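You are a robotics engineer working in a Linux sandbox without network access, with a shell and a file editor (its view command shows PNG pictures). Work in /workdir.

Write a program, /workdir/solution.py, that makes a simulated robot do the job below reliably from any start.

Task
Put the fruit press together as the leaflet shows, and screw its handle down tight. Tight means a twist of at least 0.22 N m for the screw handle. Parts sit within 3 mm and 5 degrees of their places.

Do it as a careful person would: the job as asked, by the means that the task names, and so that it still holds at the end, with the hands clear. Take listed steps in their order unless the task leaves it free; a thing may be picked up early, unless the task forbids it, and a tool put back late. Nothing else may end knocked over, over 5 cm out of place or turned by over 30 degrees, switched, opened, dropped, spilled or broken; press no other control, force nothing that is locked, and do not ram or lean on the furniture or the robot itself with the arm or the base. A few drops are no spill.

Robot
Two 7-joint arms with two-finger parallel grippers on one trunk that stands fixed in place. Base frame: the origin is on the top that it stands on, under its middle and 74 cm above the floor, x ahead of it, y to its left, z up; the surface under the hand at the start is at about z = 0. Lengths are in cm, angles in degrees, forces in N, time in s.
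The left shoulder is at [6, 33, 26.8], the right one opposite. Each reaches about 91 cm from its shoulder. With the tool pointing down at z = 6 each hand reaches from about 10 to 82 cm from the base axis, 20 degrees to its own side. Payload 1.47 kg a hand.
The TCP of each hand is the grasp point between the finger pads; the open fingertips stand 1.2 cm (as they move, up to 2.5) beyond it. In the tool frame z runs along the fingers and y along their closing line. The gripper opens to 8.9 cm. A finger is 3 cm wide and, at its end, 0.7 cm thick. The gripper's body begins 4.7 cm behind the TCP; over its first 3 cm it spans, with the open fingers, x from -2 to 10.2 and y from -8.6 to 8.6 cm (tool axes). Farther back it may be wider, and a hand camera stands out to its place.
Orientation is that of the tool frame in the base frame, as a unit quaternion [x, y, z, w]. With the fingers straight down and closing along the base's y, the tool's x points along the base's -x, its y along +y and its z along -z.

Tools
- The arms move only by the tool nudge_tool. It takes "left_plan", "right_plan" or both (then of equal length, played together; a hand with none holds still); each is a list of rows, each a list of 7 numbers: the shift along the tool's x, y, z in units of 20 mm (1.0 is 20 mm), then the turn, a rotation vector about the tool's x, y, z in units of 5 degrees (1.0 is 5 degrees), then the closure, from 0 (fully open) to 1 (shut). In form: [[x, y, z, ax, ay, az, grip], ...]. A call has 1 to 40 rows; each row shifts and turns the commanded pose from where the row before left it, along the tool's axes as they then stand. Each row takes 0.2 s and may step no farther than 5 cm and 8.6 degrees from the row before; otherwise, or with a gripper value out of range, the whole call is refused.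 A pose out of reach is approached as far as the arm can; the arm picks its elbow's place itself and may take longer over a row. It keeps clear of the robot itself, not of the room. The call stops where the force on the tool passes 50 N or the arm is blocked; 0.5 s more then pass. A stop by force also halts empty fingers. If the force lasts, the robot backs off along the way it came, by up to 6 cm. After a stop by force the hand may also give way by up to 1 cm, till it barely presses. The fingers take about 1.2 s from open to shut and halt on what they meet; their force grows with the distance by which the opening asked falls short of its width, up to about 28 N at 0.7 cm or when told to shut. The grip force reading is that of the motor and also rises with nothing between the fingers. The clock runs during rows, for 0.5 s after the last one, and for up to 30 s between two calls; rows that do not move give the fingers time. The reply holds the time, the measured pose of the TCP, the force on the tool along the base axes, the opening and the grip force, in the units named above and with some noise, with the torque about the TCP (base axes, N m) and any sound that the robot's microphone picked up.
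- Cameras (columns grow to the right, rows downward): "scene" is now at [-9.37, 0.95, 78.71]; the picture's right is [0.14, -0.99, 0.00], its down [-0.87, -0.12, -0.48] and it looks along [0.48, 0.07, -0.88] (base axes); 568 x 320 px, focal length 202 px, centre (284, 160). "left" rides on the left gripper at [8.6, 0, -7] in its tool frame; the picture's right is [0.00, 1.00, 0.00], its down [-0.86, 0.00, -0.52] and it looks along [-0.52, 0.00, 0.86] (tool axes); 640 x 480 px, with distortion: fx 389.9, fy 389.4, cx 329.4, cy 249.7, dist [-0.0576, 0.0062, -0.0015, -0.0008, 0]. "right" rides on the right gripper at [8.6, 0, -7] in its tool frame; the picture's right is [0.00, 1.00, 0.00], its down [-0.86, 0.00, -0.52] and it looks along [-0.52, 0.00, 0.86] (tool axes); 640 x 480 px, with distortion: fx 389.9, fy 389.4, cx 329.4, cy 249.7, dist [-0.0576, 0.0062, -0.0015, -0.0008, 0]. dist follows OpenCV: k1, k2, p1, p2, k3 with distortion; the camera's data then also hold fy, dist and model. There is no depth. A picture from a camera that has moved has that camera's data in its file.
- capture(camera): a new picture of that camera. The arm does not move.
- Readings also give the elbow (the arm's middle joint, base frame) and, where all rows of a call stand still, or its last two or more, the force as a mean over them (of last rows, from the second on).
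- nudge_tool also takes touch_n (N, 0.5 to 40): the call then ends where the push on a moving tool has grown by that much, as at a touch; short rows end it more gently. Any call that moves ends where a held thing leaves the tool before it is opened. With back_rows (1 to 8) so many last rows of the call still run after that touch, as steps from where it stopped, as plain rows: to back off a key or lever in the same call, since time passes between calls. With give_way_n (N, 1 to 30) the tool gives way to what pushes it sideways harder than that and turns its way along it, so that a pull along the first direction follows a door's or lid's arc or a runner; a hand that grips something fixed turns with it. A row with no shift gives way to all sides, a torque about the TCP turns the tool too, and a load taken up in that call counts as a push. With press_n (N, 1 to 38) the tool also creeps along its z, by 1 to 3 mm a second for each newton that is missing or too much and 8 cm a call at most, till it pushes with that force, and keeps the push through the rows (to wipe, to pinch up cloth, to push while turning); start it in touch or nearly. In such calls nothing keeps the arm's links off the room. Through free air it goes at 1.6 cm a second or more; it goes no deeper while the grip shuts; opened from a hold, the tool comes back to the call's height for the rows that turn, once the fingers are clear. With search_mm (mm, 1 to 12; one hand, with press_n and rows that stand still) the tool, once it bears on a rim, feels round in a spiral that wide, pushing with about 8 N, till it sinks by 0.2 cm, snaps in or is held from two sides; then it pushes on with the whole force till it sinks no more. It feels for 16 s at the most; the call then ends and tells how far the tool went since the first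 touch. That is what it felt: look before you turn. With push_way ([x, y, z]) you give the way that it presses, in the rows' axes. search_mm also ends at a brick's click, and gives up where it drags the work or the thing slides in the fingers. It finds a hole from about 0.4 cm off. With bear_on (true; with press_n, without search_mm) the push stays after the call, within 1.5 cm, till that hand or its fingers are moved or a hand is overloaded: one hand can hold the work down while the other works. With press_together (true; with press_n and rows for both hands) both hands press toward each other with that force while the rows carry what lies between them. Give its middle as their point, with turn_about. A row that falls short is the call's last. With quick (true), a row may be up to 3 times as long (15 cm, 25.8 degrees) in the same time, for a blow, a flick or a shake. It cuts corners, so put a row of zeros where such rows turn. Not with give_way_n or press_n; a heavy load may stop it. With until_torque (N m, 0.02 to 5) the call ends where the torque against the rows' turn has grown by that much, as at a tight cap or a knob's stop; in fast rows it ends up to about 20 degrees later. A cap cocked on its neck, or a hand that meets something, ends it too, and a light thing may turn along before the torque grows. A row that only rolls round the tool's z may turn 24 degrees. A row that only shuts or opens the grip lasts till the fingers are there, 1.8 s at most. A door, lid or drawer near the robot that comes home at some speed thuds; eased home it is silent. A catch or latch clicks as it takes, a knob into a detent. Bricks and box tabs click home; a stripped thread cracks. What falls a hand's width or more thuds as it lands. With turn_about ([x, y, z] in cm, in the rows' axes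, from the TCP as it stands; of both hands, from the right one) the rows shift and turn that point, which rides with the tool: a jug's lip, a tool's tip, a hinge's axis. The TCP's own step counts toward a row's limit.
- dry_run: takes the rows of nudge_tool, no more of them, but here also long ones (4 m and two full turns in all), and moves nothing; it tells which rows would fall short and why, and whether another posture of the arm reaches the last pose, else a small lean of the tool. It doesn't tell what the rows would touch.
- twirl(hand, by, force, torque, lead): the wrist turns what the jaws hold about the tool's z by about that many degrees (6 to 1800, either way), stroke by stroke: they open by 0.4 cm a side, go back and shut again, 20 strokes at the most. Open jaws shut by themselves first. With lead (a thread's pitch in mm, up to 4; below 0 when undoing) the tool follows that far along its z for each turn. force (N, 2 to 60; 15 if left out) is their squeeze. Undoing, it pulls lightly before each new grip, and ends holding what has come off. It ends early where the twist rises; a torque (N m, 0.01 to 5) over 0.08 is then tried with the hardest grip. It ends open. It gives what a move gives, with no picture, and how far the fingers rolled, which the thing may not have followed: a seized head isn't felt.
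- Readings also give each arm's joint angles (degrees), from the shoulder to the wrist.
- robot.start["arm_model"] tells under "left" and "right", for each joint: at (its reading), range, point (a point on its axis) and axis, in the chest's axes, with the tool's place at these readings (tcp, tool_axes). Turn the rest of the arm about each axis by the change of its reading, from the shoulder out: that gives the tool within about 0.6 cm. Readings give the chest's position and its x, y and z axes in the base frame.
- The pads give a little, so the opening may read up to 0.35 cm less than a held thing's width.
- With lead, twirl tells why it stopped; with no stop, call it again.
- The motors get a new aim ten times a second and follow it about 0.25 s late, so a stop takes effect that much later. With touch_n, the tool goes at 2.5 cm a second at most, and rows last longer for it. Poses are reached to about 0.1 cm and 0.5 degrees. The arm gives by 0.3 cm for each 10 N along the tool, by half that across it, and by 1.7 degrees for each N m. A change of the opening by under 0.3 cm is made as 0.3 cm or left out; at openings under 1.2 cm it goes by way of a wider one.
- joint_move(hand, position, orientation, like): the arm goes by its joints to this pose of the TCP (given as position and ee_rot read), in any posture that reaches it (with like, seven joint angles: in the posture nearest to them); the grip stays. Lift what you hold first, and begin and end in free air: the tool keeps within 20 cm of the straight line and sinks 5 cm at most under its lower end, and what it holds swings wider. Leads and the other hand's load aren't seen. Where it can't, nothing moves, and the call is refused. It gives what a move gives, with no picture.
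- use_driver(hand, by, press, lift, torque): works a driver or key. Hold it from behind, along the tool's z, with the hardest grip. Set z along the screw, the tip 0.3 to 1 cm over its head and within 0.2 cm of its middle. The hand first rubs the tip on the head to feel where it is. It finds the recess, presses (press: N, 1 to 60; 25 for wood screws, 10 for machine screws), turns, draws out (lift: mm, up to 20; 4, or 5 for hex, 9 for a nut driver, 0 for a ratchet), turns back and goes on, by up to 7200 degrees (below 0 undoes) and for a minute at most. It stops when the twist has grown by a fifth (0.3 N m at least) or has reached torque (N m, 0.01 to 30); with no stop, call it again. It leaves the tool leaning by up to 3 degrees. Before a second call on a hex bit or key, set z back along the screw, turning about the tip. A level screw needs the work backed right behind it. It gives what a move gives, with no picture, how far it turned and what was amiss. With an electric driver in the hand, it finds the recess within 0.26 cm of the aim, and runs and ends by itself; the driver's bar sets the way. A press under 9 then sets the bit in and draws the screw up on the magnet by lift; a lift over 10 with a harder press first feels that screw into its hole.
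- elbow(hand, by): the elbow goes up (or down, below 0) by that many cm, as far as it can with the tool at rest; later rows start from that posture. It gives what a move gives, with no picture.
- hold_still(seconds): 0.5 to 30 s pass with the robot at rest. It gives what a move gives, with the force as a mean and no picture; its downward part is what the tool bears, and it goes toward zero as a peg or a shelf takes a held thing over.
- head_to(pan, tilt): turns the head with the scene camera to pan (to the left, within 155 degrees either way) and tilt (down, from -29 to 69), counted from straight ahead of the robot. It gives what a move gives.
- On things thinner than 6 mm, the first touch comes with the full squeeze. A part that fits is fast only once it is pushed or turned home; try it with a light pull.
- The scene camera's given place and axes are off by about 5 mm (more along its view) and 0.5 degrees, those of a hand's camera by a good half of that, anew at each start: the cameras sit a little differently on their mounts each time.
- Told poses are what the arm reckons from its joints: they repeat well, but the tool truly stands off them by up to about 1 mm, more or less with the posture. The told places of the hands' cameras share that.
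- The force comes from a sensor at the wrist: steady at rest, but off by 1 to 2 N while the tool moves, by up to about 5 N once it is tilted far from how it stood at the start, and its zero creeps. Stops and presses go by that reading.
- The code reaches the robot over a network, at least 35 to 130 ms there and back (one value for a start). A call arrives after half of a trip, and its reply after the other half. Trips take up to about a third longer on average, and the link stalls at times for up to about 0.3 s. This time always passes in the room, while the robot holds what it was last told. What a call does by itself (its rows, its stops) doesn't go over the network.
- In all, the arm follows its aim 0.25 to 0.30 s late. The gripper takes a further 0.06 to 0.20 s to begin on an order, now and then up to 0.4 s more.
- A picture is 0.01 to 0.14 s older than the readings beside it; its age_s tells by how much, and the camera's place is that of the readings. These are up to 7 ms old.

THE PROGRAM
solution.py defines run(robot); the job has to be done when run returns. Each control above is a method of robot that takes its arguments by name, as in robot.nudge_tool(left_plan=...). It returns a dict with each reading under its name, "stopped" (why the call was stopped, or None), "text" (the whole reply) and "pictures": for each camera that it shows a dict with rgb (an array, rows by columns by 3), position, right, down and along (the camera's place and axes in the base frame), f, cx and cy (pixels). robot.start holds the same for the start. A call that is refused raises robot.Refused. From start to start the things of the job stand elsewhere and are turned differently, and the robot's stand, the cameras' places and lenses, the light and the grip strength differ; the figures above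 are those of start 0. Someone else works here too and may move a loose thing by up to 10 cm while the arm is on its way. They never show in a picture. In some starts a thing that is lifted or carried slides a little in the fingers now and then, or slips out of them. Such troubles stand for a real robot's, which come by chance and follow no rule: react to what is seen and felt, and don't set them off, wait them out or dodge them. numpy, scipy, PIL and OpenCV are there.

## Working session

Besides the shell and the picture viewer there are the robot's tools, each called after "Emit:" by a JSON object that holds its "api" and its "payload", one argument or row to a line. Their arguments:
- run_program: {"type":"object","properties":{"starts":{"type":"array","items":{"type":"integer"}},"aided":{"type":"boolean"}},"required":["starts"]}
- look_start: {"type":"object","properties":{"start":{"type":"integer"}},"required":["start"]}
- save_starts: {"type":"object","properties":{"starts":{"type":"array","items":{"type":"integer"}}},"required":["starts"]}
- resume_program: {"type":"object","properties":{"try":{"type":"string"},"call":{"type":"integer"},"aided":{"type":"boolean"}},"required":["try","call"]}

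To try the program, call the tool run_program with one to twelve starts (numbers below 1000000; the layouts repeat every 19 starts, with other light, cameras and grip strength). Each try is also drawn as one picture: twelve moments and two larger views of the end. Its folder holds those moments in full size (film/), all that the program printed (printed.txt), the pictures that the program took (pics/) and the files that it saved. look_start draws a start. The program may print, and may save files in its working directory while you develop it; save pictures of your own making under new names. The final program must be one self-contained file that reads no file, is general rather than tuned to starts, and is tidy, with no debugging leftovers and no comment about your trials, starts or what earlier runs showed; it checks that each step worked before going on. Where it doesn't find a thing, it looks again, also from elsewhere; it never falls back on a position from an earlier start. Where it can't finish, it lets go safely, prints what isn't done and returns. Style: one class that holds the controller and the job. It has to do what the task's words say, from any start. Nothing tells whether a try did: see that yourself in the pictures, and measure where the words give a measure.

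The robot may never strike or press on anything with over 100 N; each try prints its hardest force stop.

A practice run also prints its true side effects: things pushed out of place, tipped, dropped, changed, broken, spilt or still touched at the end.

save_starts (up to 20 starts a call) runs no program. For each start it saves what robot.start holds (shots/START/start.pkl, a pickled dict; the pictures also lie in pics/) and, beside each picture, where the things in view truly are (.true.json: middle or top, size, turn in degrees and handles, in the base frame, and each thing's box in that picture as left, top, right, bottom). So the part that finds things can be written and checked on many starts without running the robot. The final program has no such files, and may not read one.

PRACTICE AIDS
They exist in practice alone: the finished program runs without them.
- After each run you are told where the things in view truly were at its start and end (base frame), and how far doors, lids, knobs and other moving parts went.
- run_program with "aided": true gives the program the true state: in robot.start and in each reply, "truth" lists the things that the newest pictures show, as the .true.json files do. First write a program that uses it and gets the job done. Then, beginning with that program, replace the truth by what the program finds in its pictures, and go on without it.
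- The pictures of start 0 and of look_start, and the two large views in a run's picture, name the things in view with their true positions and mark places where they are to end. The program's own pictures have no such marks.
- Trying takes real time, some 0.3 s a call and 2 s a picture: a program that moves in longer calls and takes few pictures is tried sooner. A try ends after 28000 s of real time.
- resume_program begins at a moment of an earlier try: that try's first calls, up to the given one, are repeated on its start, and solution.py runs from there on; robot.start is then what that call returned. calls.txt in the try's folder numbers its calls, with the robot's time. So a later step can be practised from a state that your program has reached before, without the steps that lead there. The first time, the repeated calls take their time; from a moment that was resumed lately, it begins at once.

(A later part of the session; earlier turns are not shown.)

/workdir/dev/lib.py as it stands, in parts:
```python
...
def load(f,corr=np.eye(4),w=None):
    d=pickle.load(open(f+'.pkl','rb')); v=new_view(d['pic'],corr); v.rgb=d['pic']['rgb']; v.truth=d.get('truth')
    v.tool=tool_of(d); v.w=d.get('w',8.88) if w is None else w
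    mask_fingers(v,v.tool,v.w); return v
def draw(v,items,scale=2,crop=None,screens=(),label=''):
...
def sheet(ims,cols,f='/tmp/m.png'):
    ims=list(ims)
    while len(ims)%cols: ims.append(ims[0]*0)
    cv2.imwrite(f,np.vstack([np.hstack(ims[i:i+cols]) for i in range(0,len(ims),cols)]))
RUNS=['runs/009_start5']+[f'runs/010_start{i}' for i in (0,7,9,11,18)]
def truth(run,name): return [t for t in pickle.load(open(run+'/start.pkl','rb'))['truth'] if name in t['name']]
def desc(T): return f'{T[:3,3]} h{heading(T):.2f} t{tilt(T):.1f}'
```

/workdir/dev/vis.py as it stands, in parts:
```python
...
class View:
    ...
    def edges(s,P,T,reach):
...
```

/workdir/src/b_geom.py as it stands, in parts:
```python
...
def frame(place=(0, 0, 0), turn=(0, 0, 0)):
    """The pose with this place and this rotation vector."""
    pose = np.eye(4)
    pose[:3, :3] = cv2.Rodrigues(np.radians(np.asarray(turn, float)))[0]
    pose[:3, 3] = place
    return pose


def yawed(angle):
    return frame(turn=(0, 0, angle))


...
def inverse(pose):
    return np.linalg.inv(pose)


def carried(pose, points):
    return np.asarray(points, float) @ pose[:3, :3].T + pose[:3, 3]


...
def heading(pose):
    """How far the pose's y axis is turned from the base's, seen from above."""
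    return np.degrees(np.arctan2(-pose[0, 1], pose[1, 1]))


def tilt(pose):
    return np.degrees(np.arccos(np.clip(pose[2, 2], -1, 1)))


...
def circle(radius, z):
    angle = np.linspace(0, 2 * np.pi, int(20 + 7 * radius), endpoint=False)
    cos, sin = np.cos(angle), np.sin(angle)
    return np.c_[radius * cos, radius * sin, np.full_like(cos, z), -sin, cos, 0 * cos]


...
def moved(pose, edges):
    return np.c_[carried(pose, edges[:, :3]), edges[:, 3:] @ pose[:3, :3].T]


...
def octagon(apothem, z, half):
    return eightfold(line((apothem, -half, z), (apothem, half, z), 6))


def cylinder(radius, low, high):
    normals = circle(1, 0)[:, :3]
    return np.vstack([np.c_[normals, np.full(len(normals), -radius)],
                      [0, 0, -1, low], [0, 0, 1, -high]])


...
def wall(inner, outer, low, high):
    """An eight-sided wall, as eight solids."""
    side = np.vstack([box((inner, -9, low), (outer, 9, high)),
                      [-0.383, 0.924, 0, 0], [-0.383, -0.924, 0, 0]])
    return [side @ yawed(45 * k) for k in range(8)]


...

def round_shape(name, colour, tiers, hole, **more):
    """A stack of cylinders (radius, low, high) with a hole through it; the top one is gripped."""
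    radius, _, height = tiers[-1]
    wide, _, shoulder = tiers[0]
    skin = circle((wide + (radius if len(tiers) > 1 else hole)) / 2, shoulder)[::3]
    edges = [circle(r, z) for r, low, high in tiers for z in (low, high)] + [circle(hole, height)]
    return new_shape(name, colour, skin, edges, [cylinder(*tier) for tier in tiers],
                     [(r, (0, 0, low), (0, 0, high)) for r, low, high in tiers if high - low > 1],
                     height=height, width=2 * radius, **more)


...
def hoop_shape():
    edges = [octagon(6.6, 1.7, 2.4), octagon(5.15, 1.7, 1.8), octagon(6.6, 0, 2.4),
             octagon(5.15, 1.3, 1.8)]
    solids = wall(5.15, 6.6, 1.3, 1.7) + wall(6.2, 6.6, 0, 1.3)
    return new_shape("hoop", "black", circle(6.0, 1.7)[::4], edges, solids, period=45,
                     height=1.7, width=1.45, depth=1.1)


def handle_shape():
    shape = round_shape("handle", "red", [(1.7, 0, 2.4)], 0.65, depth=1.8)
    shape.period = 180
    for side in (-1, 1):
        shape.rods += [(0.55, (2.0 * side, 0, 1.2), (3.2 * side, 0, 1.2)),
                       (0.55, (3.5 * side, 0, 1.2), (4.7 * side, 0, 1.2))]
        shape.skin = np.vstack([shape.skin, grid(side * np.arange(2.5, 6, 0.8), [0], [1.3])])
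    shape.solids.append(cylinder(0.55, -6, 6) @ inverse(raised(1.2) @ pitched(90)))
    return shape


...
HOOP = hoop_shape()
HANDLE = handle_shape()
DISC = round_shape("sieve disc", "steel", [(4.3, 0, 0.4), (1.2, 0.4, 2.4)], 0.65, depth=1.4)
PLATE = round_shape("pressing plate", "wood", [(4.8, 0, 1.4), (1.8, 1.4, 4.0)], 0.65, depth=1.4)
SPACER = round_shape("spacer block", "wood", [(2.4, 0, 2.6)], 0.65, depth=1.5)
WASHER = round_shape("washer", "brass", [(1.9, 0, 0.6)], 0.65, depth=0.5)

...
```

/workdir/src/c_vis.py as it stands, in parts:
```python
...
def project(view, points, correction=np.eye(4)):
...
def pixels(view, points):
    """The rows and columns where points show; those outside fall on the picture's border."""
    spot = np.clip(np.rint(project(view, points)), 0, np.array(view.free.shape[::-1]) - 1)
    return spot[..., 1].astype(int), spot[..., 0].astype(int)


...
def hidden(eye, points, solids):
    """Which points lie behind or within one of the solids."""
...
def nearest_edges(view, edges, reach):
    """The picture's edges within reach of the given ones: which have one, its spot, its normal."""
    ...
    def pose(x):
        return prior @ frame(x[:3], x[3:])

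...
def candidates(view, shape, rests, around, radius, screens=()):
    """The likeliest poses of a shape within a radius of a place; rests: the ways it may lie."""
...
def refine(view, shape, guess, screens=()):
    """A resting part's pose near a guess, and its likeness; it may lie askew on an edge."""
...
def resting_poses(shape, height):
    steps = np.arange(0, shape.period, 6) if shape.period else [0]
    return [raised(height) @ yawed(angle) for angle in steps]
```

View /tmp/m.png

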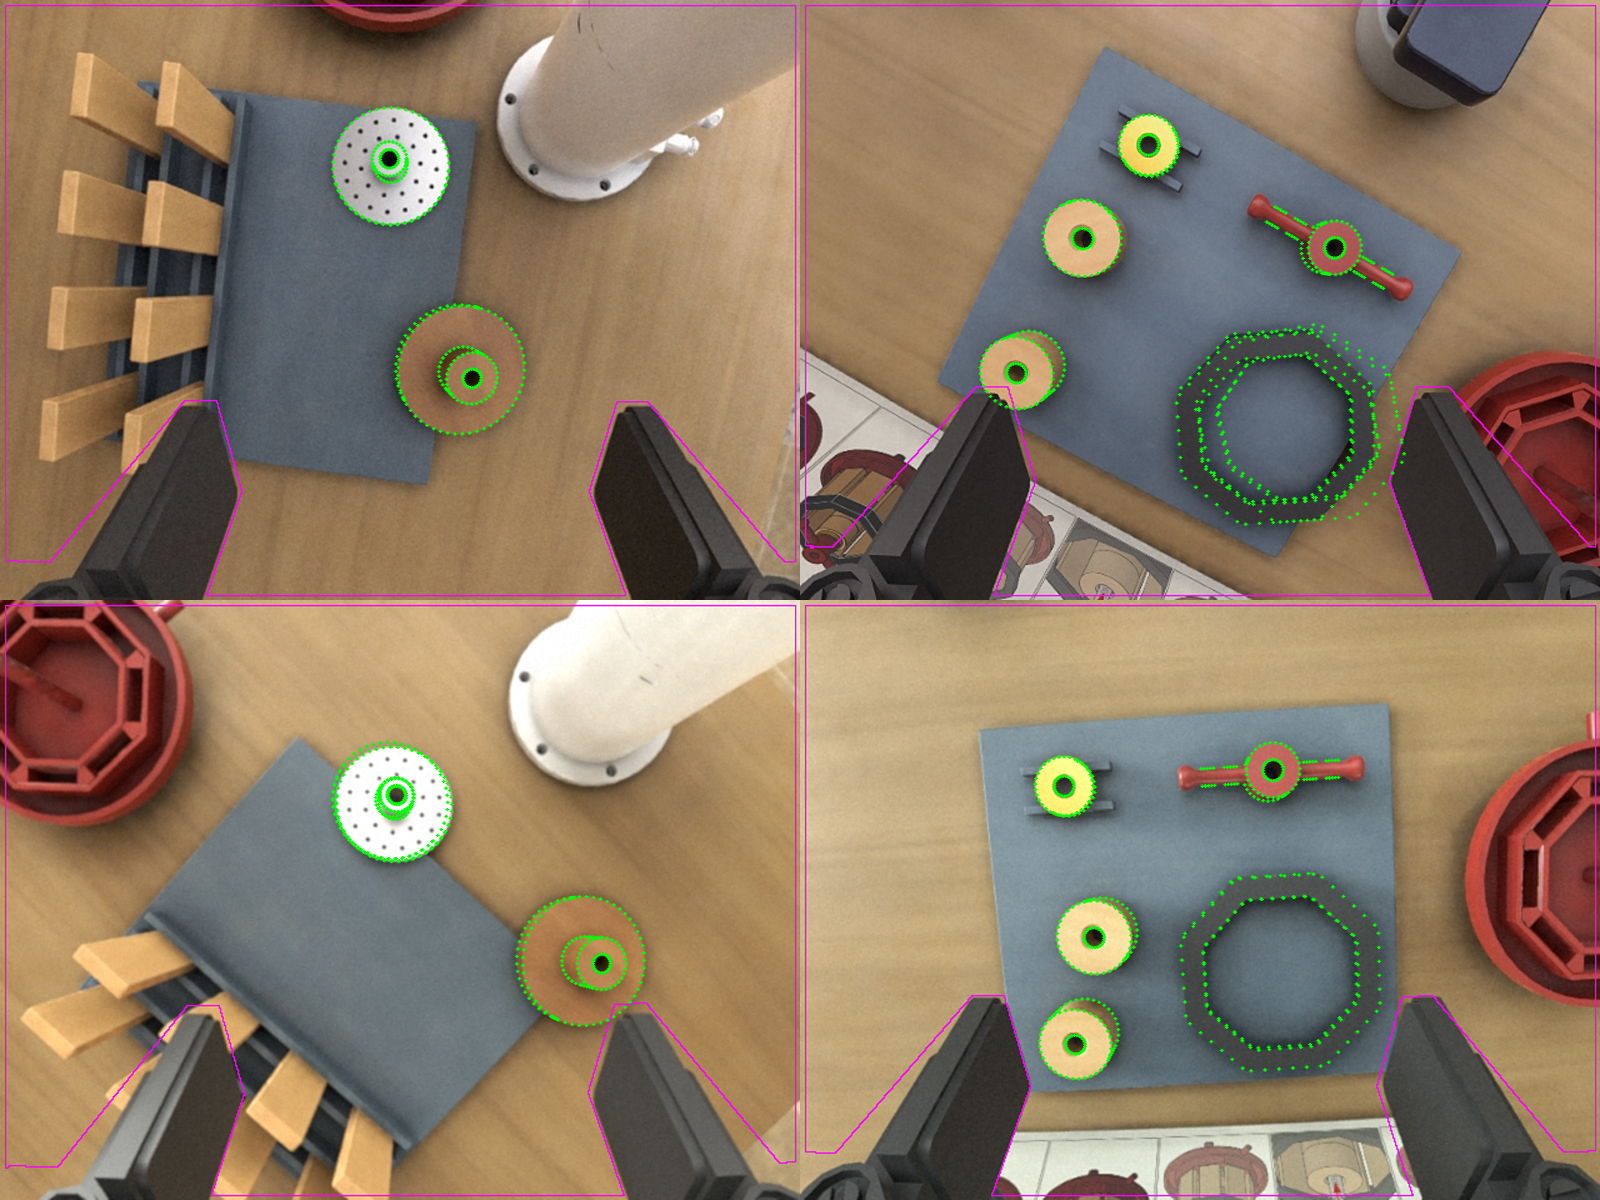

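```bash
cd /workdir && cat > dev/t_close.py <<'EOF'
exec(open('dev/lib.py').read())
corr=pickle.load(open('dev/corr.pkl','rb')); ims={}; P={}
NM={'disc':DISC,'plate':PLATE,'hoop':HOOP,'block':SPACER,'washer':WASHER,'handle':HANDLE}
for f,n,k in (('disc','disc',0),('plate','plate',0),('hoop0','hoop',0),('block0','block',0),('block1','block',1),('washer0','washer',0),('handle0','handle',0)):
    for run in RUNS:
        if not os.path.exists(f'{run}/{f}.pkl'): continue
        h='left' if n in('disc','plate') else 'right'; v=load(f'{run}/{f}',corr[run,h]); sh=NM[n]; t=truth(run,n)[k]
        C=candidates(v,sh,resting_poses(sh,0.8),np.array(t['centre'])+[1,1,0],6)
        F=sorted((refine(v,sh,g) for g in C),key=lambda e:-e[0])
        F=[x for x in F if np.linalg.norm(x[1][:2,3]-t['centre'][:2])<2]
        if not F: print(run,f,'NONE'); continue
        sc,T=F[0]; c=carried(T,[0,0,sh.height/2]); P[run,f]=T
        print(run[-7:],f,f'{sc:.2f}',(c-t['centre']).round(2),f'z{T[2,3]:.2f} t{tilt(T):.1f}')
        ims.setdefault(n,[]).append(draw(v,[(sh,T)],1.8 if n in('disc','plate','hoop','handle') else 3.2,200,label=run[-7:]))
pickle.dump(P,open('dev/close.pkl','wb'))
sheet([im for n in NM for im in ims[n][:4:2]],4)
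EOF
python3 dev/t_close.py
```

```text
_start5 disc 0.82 [ 0.02 -0.01 -0.07] z0.73 t0.4
_start0 disc 0.85 [ 0.03  0.02 -0.03] z0.59 t8.7
start11 disc 0.84 [ 0.08  0.03 -0.11] z0.69 t0.3
start18 disc 0.82 [ 0.03  0.11 -0.11] z0.69 t0.4
_start5 plate 0.76 [-0.    0.01 -0.14] z0.49 t9.2
_start0 plate 0.82 [ 0.01  0.03 -0.13] z0.49 t8.1
_start7 plate 0.71 [-0.09 -0.02  0.18] z0.90 t8.2
_start9 plate 0.85 [-0.12  0.09 -0.2 ] z0.60 t0.6
start11 plate 0.86 [-0.07 -0.04 -0.12] z0.40 t7.4
start18 plate 0.70 [-0.04  0.04 -0.04] z0.76 t0.1
_start5 hoop0 0.90 [ 0.06 -0.04 -0.09] z0.76 t0.1
_start0 hoop0 0.40 [-0.23  0.39 -1.35] z-0.47 t16.2
_start7 hoop0 0.88 [ 0.06 -0.02 -0.16] z0.69 t0.1
_start9 hoop0 0.87 [-0.07 -0.03 -0.05] z0.80 t0.1
start11 hoop0 0.78 [0.11 0.   0.02] z0.87 t0.1
start18 hoop0 0.39 [-0.33  1.94 -0.3 ] z0.58 t15.9
_start5 block0 0.84 [-0.02 -0.03 -0.05] z0.75 t3.9
_start0 block0 0.82 [-0.07  0.11 -0.04] z0.76 t3.8
_start7 block0 0.83 [-0.   -0.02 -0.08] z0.72 t4.0
_start9 block0 0.79 [-0.02 -0.01  0.04] z0.84 t0.0
start11 block0 0.80 [0.04 0.01 0.13] z0.93 t3.5
start18 block0 0.82 [-0.02  0.12 -0.01] z0.80 t3.6
_start5 block1 0.83 [ 0.02 -0.06 -0.06] z0.75 t3.8
_start0 block1 0.83 [-0.06  0.08 -0.03] z0.77 t3.9
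_start7 block1 0.79 [ 0.04 -0.02 -0.09] z0.71 t0.0
_start9 block1 0.82 [-0.11  0.02  0.02] z0.82 t3.8
start11 block1 0.79 [ 0.09 -0.01  0.11] z0.91 t0.1
start18 block1 0.83 [-0.11  0.03  0.01] z0.82 t3.5
_start5 washer0 0.73 [ 0.07 -0.04 -0.08] z1.52 t0.0
_start0 washer0 0.77 [ 0.02  0.09 -0.09] z1.51 t0.0
_start7 washer0 0.74 [ 0.05 -0.01 -0.14] z1.46 t0.0
_start9 washer0 0.76 [-0.03 -0.08 -0.15] z1.27 t17.8
start11 washer0 0.69 [ 0.06 -0.04  0.07] z1.67 t0.1
start18 washer0 0.81 [-0.09  0.06 -0.06] z1.54 t0.0
_start5 handle0 0.77 [ 0.05 -0.12 -0.13] z0.67 t0.0
_start0 handle0 0.84 [-0.    0.08 -0.09] z0.71 t0.0
_start7 handle0 0.81 [ 0.01 -0.09 -0.18] z0.62 t0.0
_start9 handle0 0.82 [-0.1  -0.09 -0.05] z0.75 t0.0
start11 handle0 0.81 [ 0.03 -0.08  0.01] z0.81 t0.5
start18 handle0 0.82 [ 0.    0.06 -0.06] z0.74 t0.2
```

View /tmp/m.png

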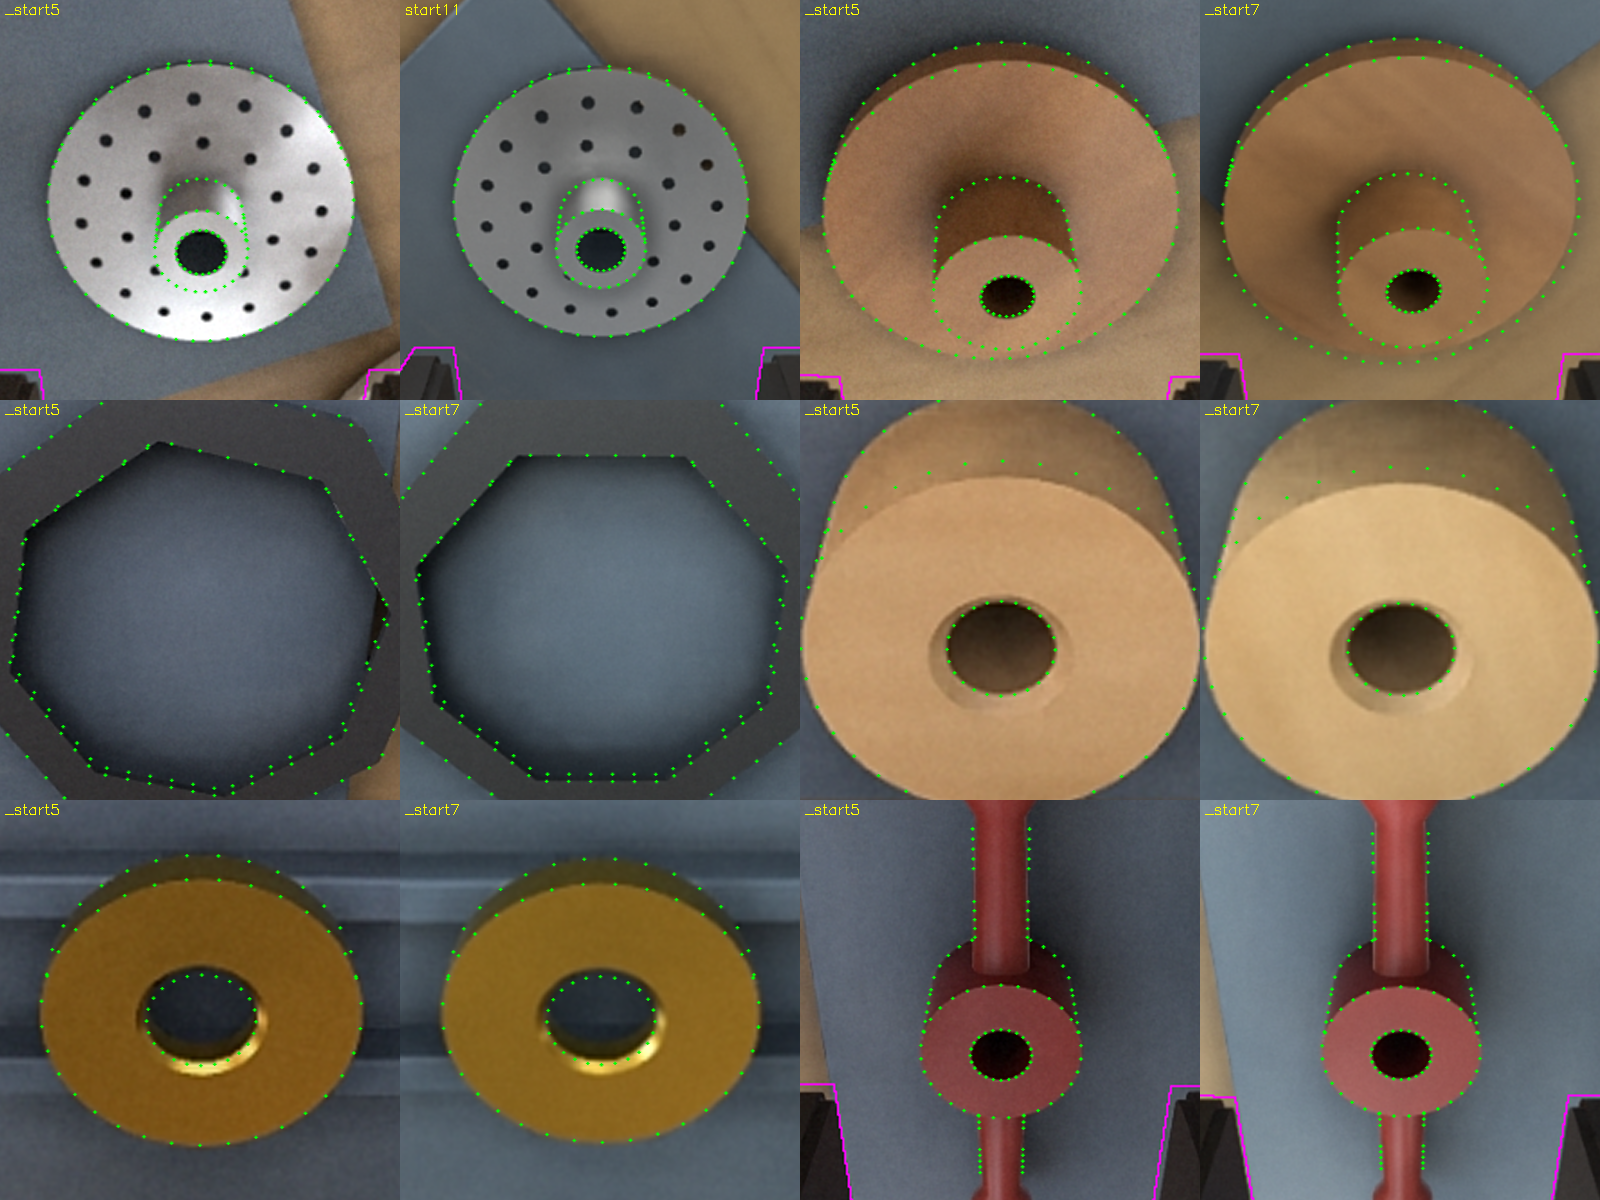

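```bash
cd /workdir && cat > dev/t_dims.py <<'EOF'
exec(open('dev/lib.py').read())
corr=pickle.load(open('dev/corr.pkl','rb')); P=pickle.load(open('dev/close.pkl','rb'))
def rs(tiers,holes):
    s=round_shape('x','wood',tiers,0.6); E=[]
    def cir(r,z,n): 
        a=np.linspace(0,2*np.pi,n,endpoint=False); return np.c_[r*np.cos(a),r*np.sin(a),a*0+z,-np.sin(a),np.cos(a),a*0]
    for r,lo,hi in tiers: E+=[cir(r,lo,48),cir(r,hi,48)]
    for r,z in holes: E+=[cir(r,z,24)]
    s.edges=np.vstack(E); s.rods=[]; s.nh=24*len(holes); return s
def hoop(a,b,h,t):
    s=hoop_shape(); s.edges=np.vstack([octagon(a,h,2.4),octagon(b,h,1.8),octagon(a,0,2.4),octagon(b,h-t,1.8)]); s.solids=wall(b,a,h-t,h)+wall(6.2,a,0,h-t); s.nh=0; return s
M={'disc':(lambda x:rs([(x[0],0,x[1]),(x[2],x[1],x[3])],[(x[4],x[5])]),[4.3,.3,1.2,2.4,.65,2.4],['disc']),
   'plate':(lambda x:rs([(x[0],0,x[1]),(x[2],x[1],x[3])],[(x[4],x[5])]),[4.8,1.2,1.8,4.0,.65,4.0],['plate']),
   'block':(lambda x:rs([(x[0],0,x[1])],[(x[2],x[3])]),[2.4,2.6,.65,2.35],['block0','block1']),
   'washer':(lambda x:rs([(x[0],0,x[1])],[(x[2],x[3])]),[1.9,.6,.65,.48],['washer0']),
   'handle':(lambda x:rs([(x[0],0,x[1])],[(x[2],x[3])]),[1.7,2.4,.65,2.4],['handle0']),
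   'hoop':(lambda x:hoop(*x),[6.6,5.15,1.7,.4],['hoop0'])}
for n,(mk,x0,fs) in M.items():
    h='left' if n in('disc','plate') else 'right'; items=[]
    for run in RUNS:
        for f in fs:
            if (run,f) not in P or (n=='hoop' and tilt(P[run,f])>5): continue
            T=P[run,f]; flat=tilt(T)<5
            if flat: T=frame([*T[:2,3],(1.6 if n=='washer' else .8)+pickle.load(open('dev/corr.pkl','rb'))[run,h,'base'][2,3]-0.04])@yawed(heading(T))
            items.append((T,flat,[load(f'{run}/{g}',corr[run,h]) for g in (f,'survL' if h=='left' else 'survR')]))
    k=len(x0); x=np.r_[x0,np.zeros(6*len(items))]
    sp=np.r_[np.full(k,.1),np.concatenate([[1,1,.05,.1,.1,3] if fl else [1,1,.5,5,5,3] for _,fl,_ in items])]; xp=x.copy()
    for reach in (6,4,3,2,2):
        sh=mk(x[:k]); D=[]
        for i,(T,_,V) in enumerate(items):
            Tp=T@frame(x[k+6*i:][:3],x[k+6*i:][3:6])
            for v in V:
                vis=~hidden(carried(inverse(Tp),v.pose[:3,3]),sh.edges[:,:3],sh.solids)
                if sh.nh: vis[-sh.nh:]=True
                idx=np.flatnonzero(vis); fo,s,nn=nearest_edges(v,moved(Tp,sh.edges[idx]),reach); D.append((i,v,idx[fo],s,nn))
        def res(x):
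            sh=mk(x[:k]); return np.concatenate([((project(v,carried(items[i][0]@frame(x[k+6*i:][:3],x[k+6*i:][3:6]),sh.edges[idx,:3]))-s)*nn).sum(1) for i,v,idx,s,nn in D]+[(x-xp)/sp])
        o=least_squares(res,x,loss='cauchy',f_scale=reach/3,max_nfev=8); x=o.x
    print(n,x[:k],'med',np.median(abs(o.fun)).round(2),'dz',x[k+2::6].round(2))
EOF
python3 dev/t_dims.py
```

```text
disc [4.312 0.002 1.2   2.098 0.648 2.1  ] med 0.18 dz [0.34 0.36 0.26 0.27]
plate [4.779 1.17  1.794 3.96  0.65  3.968] med 0.17 dz [0.31 0.21 0.06 0.04 0.26 0.06]
block [2.399 2.58  0.661 2.377] med 0.15 dz [-0.06 -0.06  0.01  0.01  0.06  0.04  0.08  0.02  0.04  0.01  0.01  0.02]
washer [1.901 0.573 0.692 0.441] med 0.21 dz [-0.03  0.03  0.02  0.12 -0.05 -0.03]
handle [1.701 2.378 0.617 2.382] med 0.15 dz [-0.01 -0.03  0.02  0.01 -0.04 -0.  ]
hoop [ 6.603  5.138  1.67  -0.001] med 0.19 dz [-0.02 -0.    0.03 -0.05]
```

```bash
cd /workdir && python3 - <<'EOF'
s=open('src/b_geom.py').read()
s=s.replace('''def round_shape(name, colour, tiers, hole, **more):
    """A stack of cylinders (radius, low, high) with a hole through it; the top one is gripped."""''','''def round_shape(name, colour, tiers, bore, **more):
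    """A stack of cylinders (radius, low, high), of which the top one is gripped; bore is the
    radius and the height of the upper edge of its hole."""''')
s=s.replace("(radius if len(tiers) > 1 else hole)","(radius if len(tiers) > 1 else bore[0])")
s=s.replace("    edges = [circle(r, z) for r, low, high in tiers for z in (low, high)] + [circle(hole, height)]\n",
"    edges = [circle(*bore)] + [circle(r, high) for r, _, high in tiers]\n    edges += [circle(r, low) for r, low, high in tiers if high - low > 0.5]\n")
s=s.replace("octagon(5.15, 1.7, 1.8), octagon(6.6, 0, 2.4),\n             octagon(5.15, 1.3, 1.8)]","octagon(5.14, 1.7, 1.8), octagon(6.6, 0, 2.4)]")
s=s.replace("wall(5.15, 6.6, 1.3, 1.7)","wall(5.14, 6.6, 1.3, 1.7)")
s=s.replace("[(1.7, 0, 2.4)], 0.65","[(1.7, 0, 2.4)], (0.62, 2.4)").replace("[(0.55, (2.0","[(0.5, (2.0").replace("(0.55, (3.5","(0.5, (3.5").replace("cylinder(0.55, -6, 6)","cylinder(0.5, -6, 6)")
s=s.replace("[(4.3, 0, 0.4), (1.2, 0.4, 2.4)], 0.65","[(4.3, 0, 0.3), (1.2, 0.3, 2.4)], (0.65, 2.4)")
s=s.replace("[(4.8, 0, 1.4), (1.8, 1.4, 4.0)], 0.65","[(4.8, 0, 1.2), (1.8, 1.2, 4.0)], (0.65, 4.0)")
s=s.replace("[(2.4, 0, 2.6)], 0.65","[(2.4, 0, 2.6)], (0.66, 2.4)").replace("[(1.9, 0, 0.6)], 0.65","[(1.9, 0, 0.6)], (0.69, 0.47)")
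open('src/b_geom.py','w').write(s)
EOF
python3 dev/t_close.py | awk '{printf "%s%s", $0, (NR%2?" ||":"\n")}'
cat > dev/t_x.py <<'EOF'
exec(open('dev/lib.py').read())
corr=pickle.load(open('dev/corr.pkl','rb')); ims=[]
for run in (RUNS[1],RUNS[5]):
    v=load(f'{run}/hoop0',corr[run,'right']); t=truth(run,'hoop')[0]; T=frame([*t['centre'][:2],.8])@yawed(t['yaw'])
    s,T=refine(v,HOOP,T); print(s,desc(T),[desc(c) for c in candidates(v,HOOP,resting_poses(HOOP,.8),np.array(t['centre'])+[1,1,0],6)])
    print(cv2.cvtColor(v.image/255,cv2.COLOR_RGB2HSV)[pixels(v,carried(T,HOOP.skin))].T.round(2))
    ims+=[draw(v,[(HOOP,T)],1),cv2.cvtColor(np.uint8((v.distances.min(0)>0)*255),cv2.COLOR_GRAY2BGR)]
sheet(ims,2)
EOF
python3 dev/t_x.py
```

```text
_start5 disc 0.83 [ 0.03 -0.01 -0.  ] z0.80 t0.1 ||_start0 disc 0.86 [0.02 0.   0.03] z0.65 t8.7
start11 disc 0.84 [ 0.07  0.01 -0.03] z0.77 t0.1 ||start18 disc 0.83 [ 0.    0.09 -0.02] z0.78 t0.1
_start5 plate 0.91 [0.02 0.   0.02] z0.64 t7.9 ||_start0 plate 0.88 [ 0.02  0.01 -0.02] z0.60 t7.1
_start7 plate 0.93 [-0.1   0.01  0.07] z0.79 t9.1 ||_start9 plate 0.94 [-0.13  0.07 -0.07] z0.73 t0.0
start11 plate 0.93 [-0.07 -0.04 -0.01] z0.50 t6.6 ||start18 plate 0.88 [-0.04  0.04 -0.04] z0.76 t0.1
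_start5 hoop0 0.95 [ 0.05 -0.04 -0.09] z0.76 t0.1 ||_start0 hoop0 0.87 [-0.04  0.07 -0.12] z0.73 t0.0
_start7 hoop0 0.95 [ 0.05 -0.02 -0.16] z0.69 t0.1 ||_start9 hoop0 0.95 [-0.08 -0.03 -0.05] z0.80 t0.1
start11 hoop0 0.90 [0.1  0.   0.03] z0.88 t0.0 ||start18 hoop0 0.87 [-0.03  0.05 -0.03] z0.82 t0.1
_start5 block0 0.95 [ 0.03 -0.03 -0.07] z0.73 t0.1 ||_start0 block0 0.90 [-0.03  0.1  -0.05] z0.75 t0.0
_start7 block0 0.97 [ 0.04 -0.02 -0.08] z0.72 t0.0 ||_start9 block0 0.97 [-0.02 -0.01  0.04] z0.84 t0.0
start11 block0 0.95 [ 0.07 -0.    0.13] z0.93 t0.0 ||start18 block0 0.96 [ 0.01  0.1  -0.  ] z0.80 t0.0
_start5 block1 0.95 [ 0.06 -0.06 -0.06] z0.74 t0.1 ||_start0 block1 0.93 [-0.02  0.08 -0.04] z0.76 t0.0
_start7 block1 0.97 [ 0.04 -0.02 -0.09] z0.71 t0.0 ||_start9 block1 0.96 [-0.07  0.    0.01] z0.81 t0.0
start11 block1 0.93 [ 0.09 -0.01  0.11] z0.91 t0.1 ||start18 block1 0.93 [-0.08  0.02  0.02] z0.82 t0.0
_start5 washer0 0.90 [ 0.06 -0.04 -0.06] z1.54 t0.0 ||_start0 washer0 0.89 [ 0.02  0.09 -0.08] z1.52 t0.0
_start7 washer0 0.87 [ 0.04 -0.01 -0.13] z1.47 t0.0 ||_start9 washer0 0.88 [-0.04 -0.07 -0.12] z1.29 t17.9
start11 washer0 0.83 [ 0.06 -0.04  0.08] z1.68 t0.1 ||start18 washer0 0.85 [-0.09  0.06 -0.03] z1.57 t0.0
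_start5 handle0 0.71 [ 0.05 -0.1  -0.1 ] z0.70 t0.1 ||_start0 handle0 0.78 [-0.    0.1  -0.05] z0.75 t0.0
_start7 handle0 0.81 [ 0.02 -0.07 -0.13] z0.67 t0.1 ||_start9 handle0 0.79 [-0.1  -0.07 -0.01] z0.79 t0.1
start11 handle0 0.79 [ 0.03 -0.05  0.05] z0.85 t0.1 ||start18 handle0 0.78 [ 0.    0.08 -0.03] z0.77 t0.1
0.8731805598294293 [ 39.363 -13.928   0.73 ] h-89.99 t0.0 ['[ 39.2 -13.6   0.8] h42.00 t0.0', '[ 41.  -12.4   0.8] h12.00 t0.0', '[ 39.8 -16.    0.8] h18.00 t0.0', '[ 37.4 -15.4   0.8] h30.00 t0.0']
[[108.63 138.72 133.82 112.61 141.82 102.23 153.94 215.67 148.29 211.64 180.75 153.35 166.72 157.59 134.69 150.03]
 [  0.04   0.06   0.05   0.06   0.04   0.04   0.03   0.02   0.05   0.03   0.05   0.06   0.06   0.04   0.03   0.03]
 [  0.24   0.25   0.23   0.23   0.21   0.22   0.24   0.24   0.25   0.26   0.25   0.27   0.28   0.27   0.26   0.24]]
0.8650347259125591 [ 34.672 -18.747   0.819] h-90.18 t0.1 ['[ 34.5 -18.4   0.8] h42.00 t0.0', '[ 36.9 -18.4   0.8] h30.00 t0.0', '[ 34.5 -20.8   0.8] h18.00 t0.0', '[ 32.1 -17.8   0.8] h18.00 t0.0']
[[211.42 186.44 172.65 174.95 135.39 310.29 186.77 192.08 204.21 194.91 216.91 219.64 200.81 198.19 214.82 203.62]
 [  0.07   0.05   0.03   0.01   0.06   0.01   0.02   0.04   0.04   0.03   0.08   0.09   0.09   0.08   0.05   0.04]
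 [  0.27   0.27   0.26   0.24   0.25   0.23   0.26   0.26   0.26   0.28   0.29   0.3    0.3    0.3    0.28   0.27]]
```

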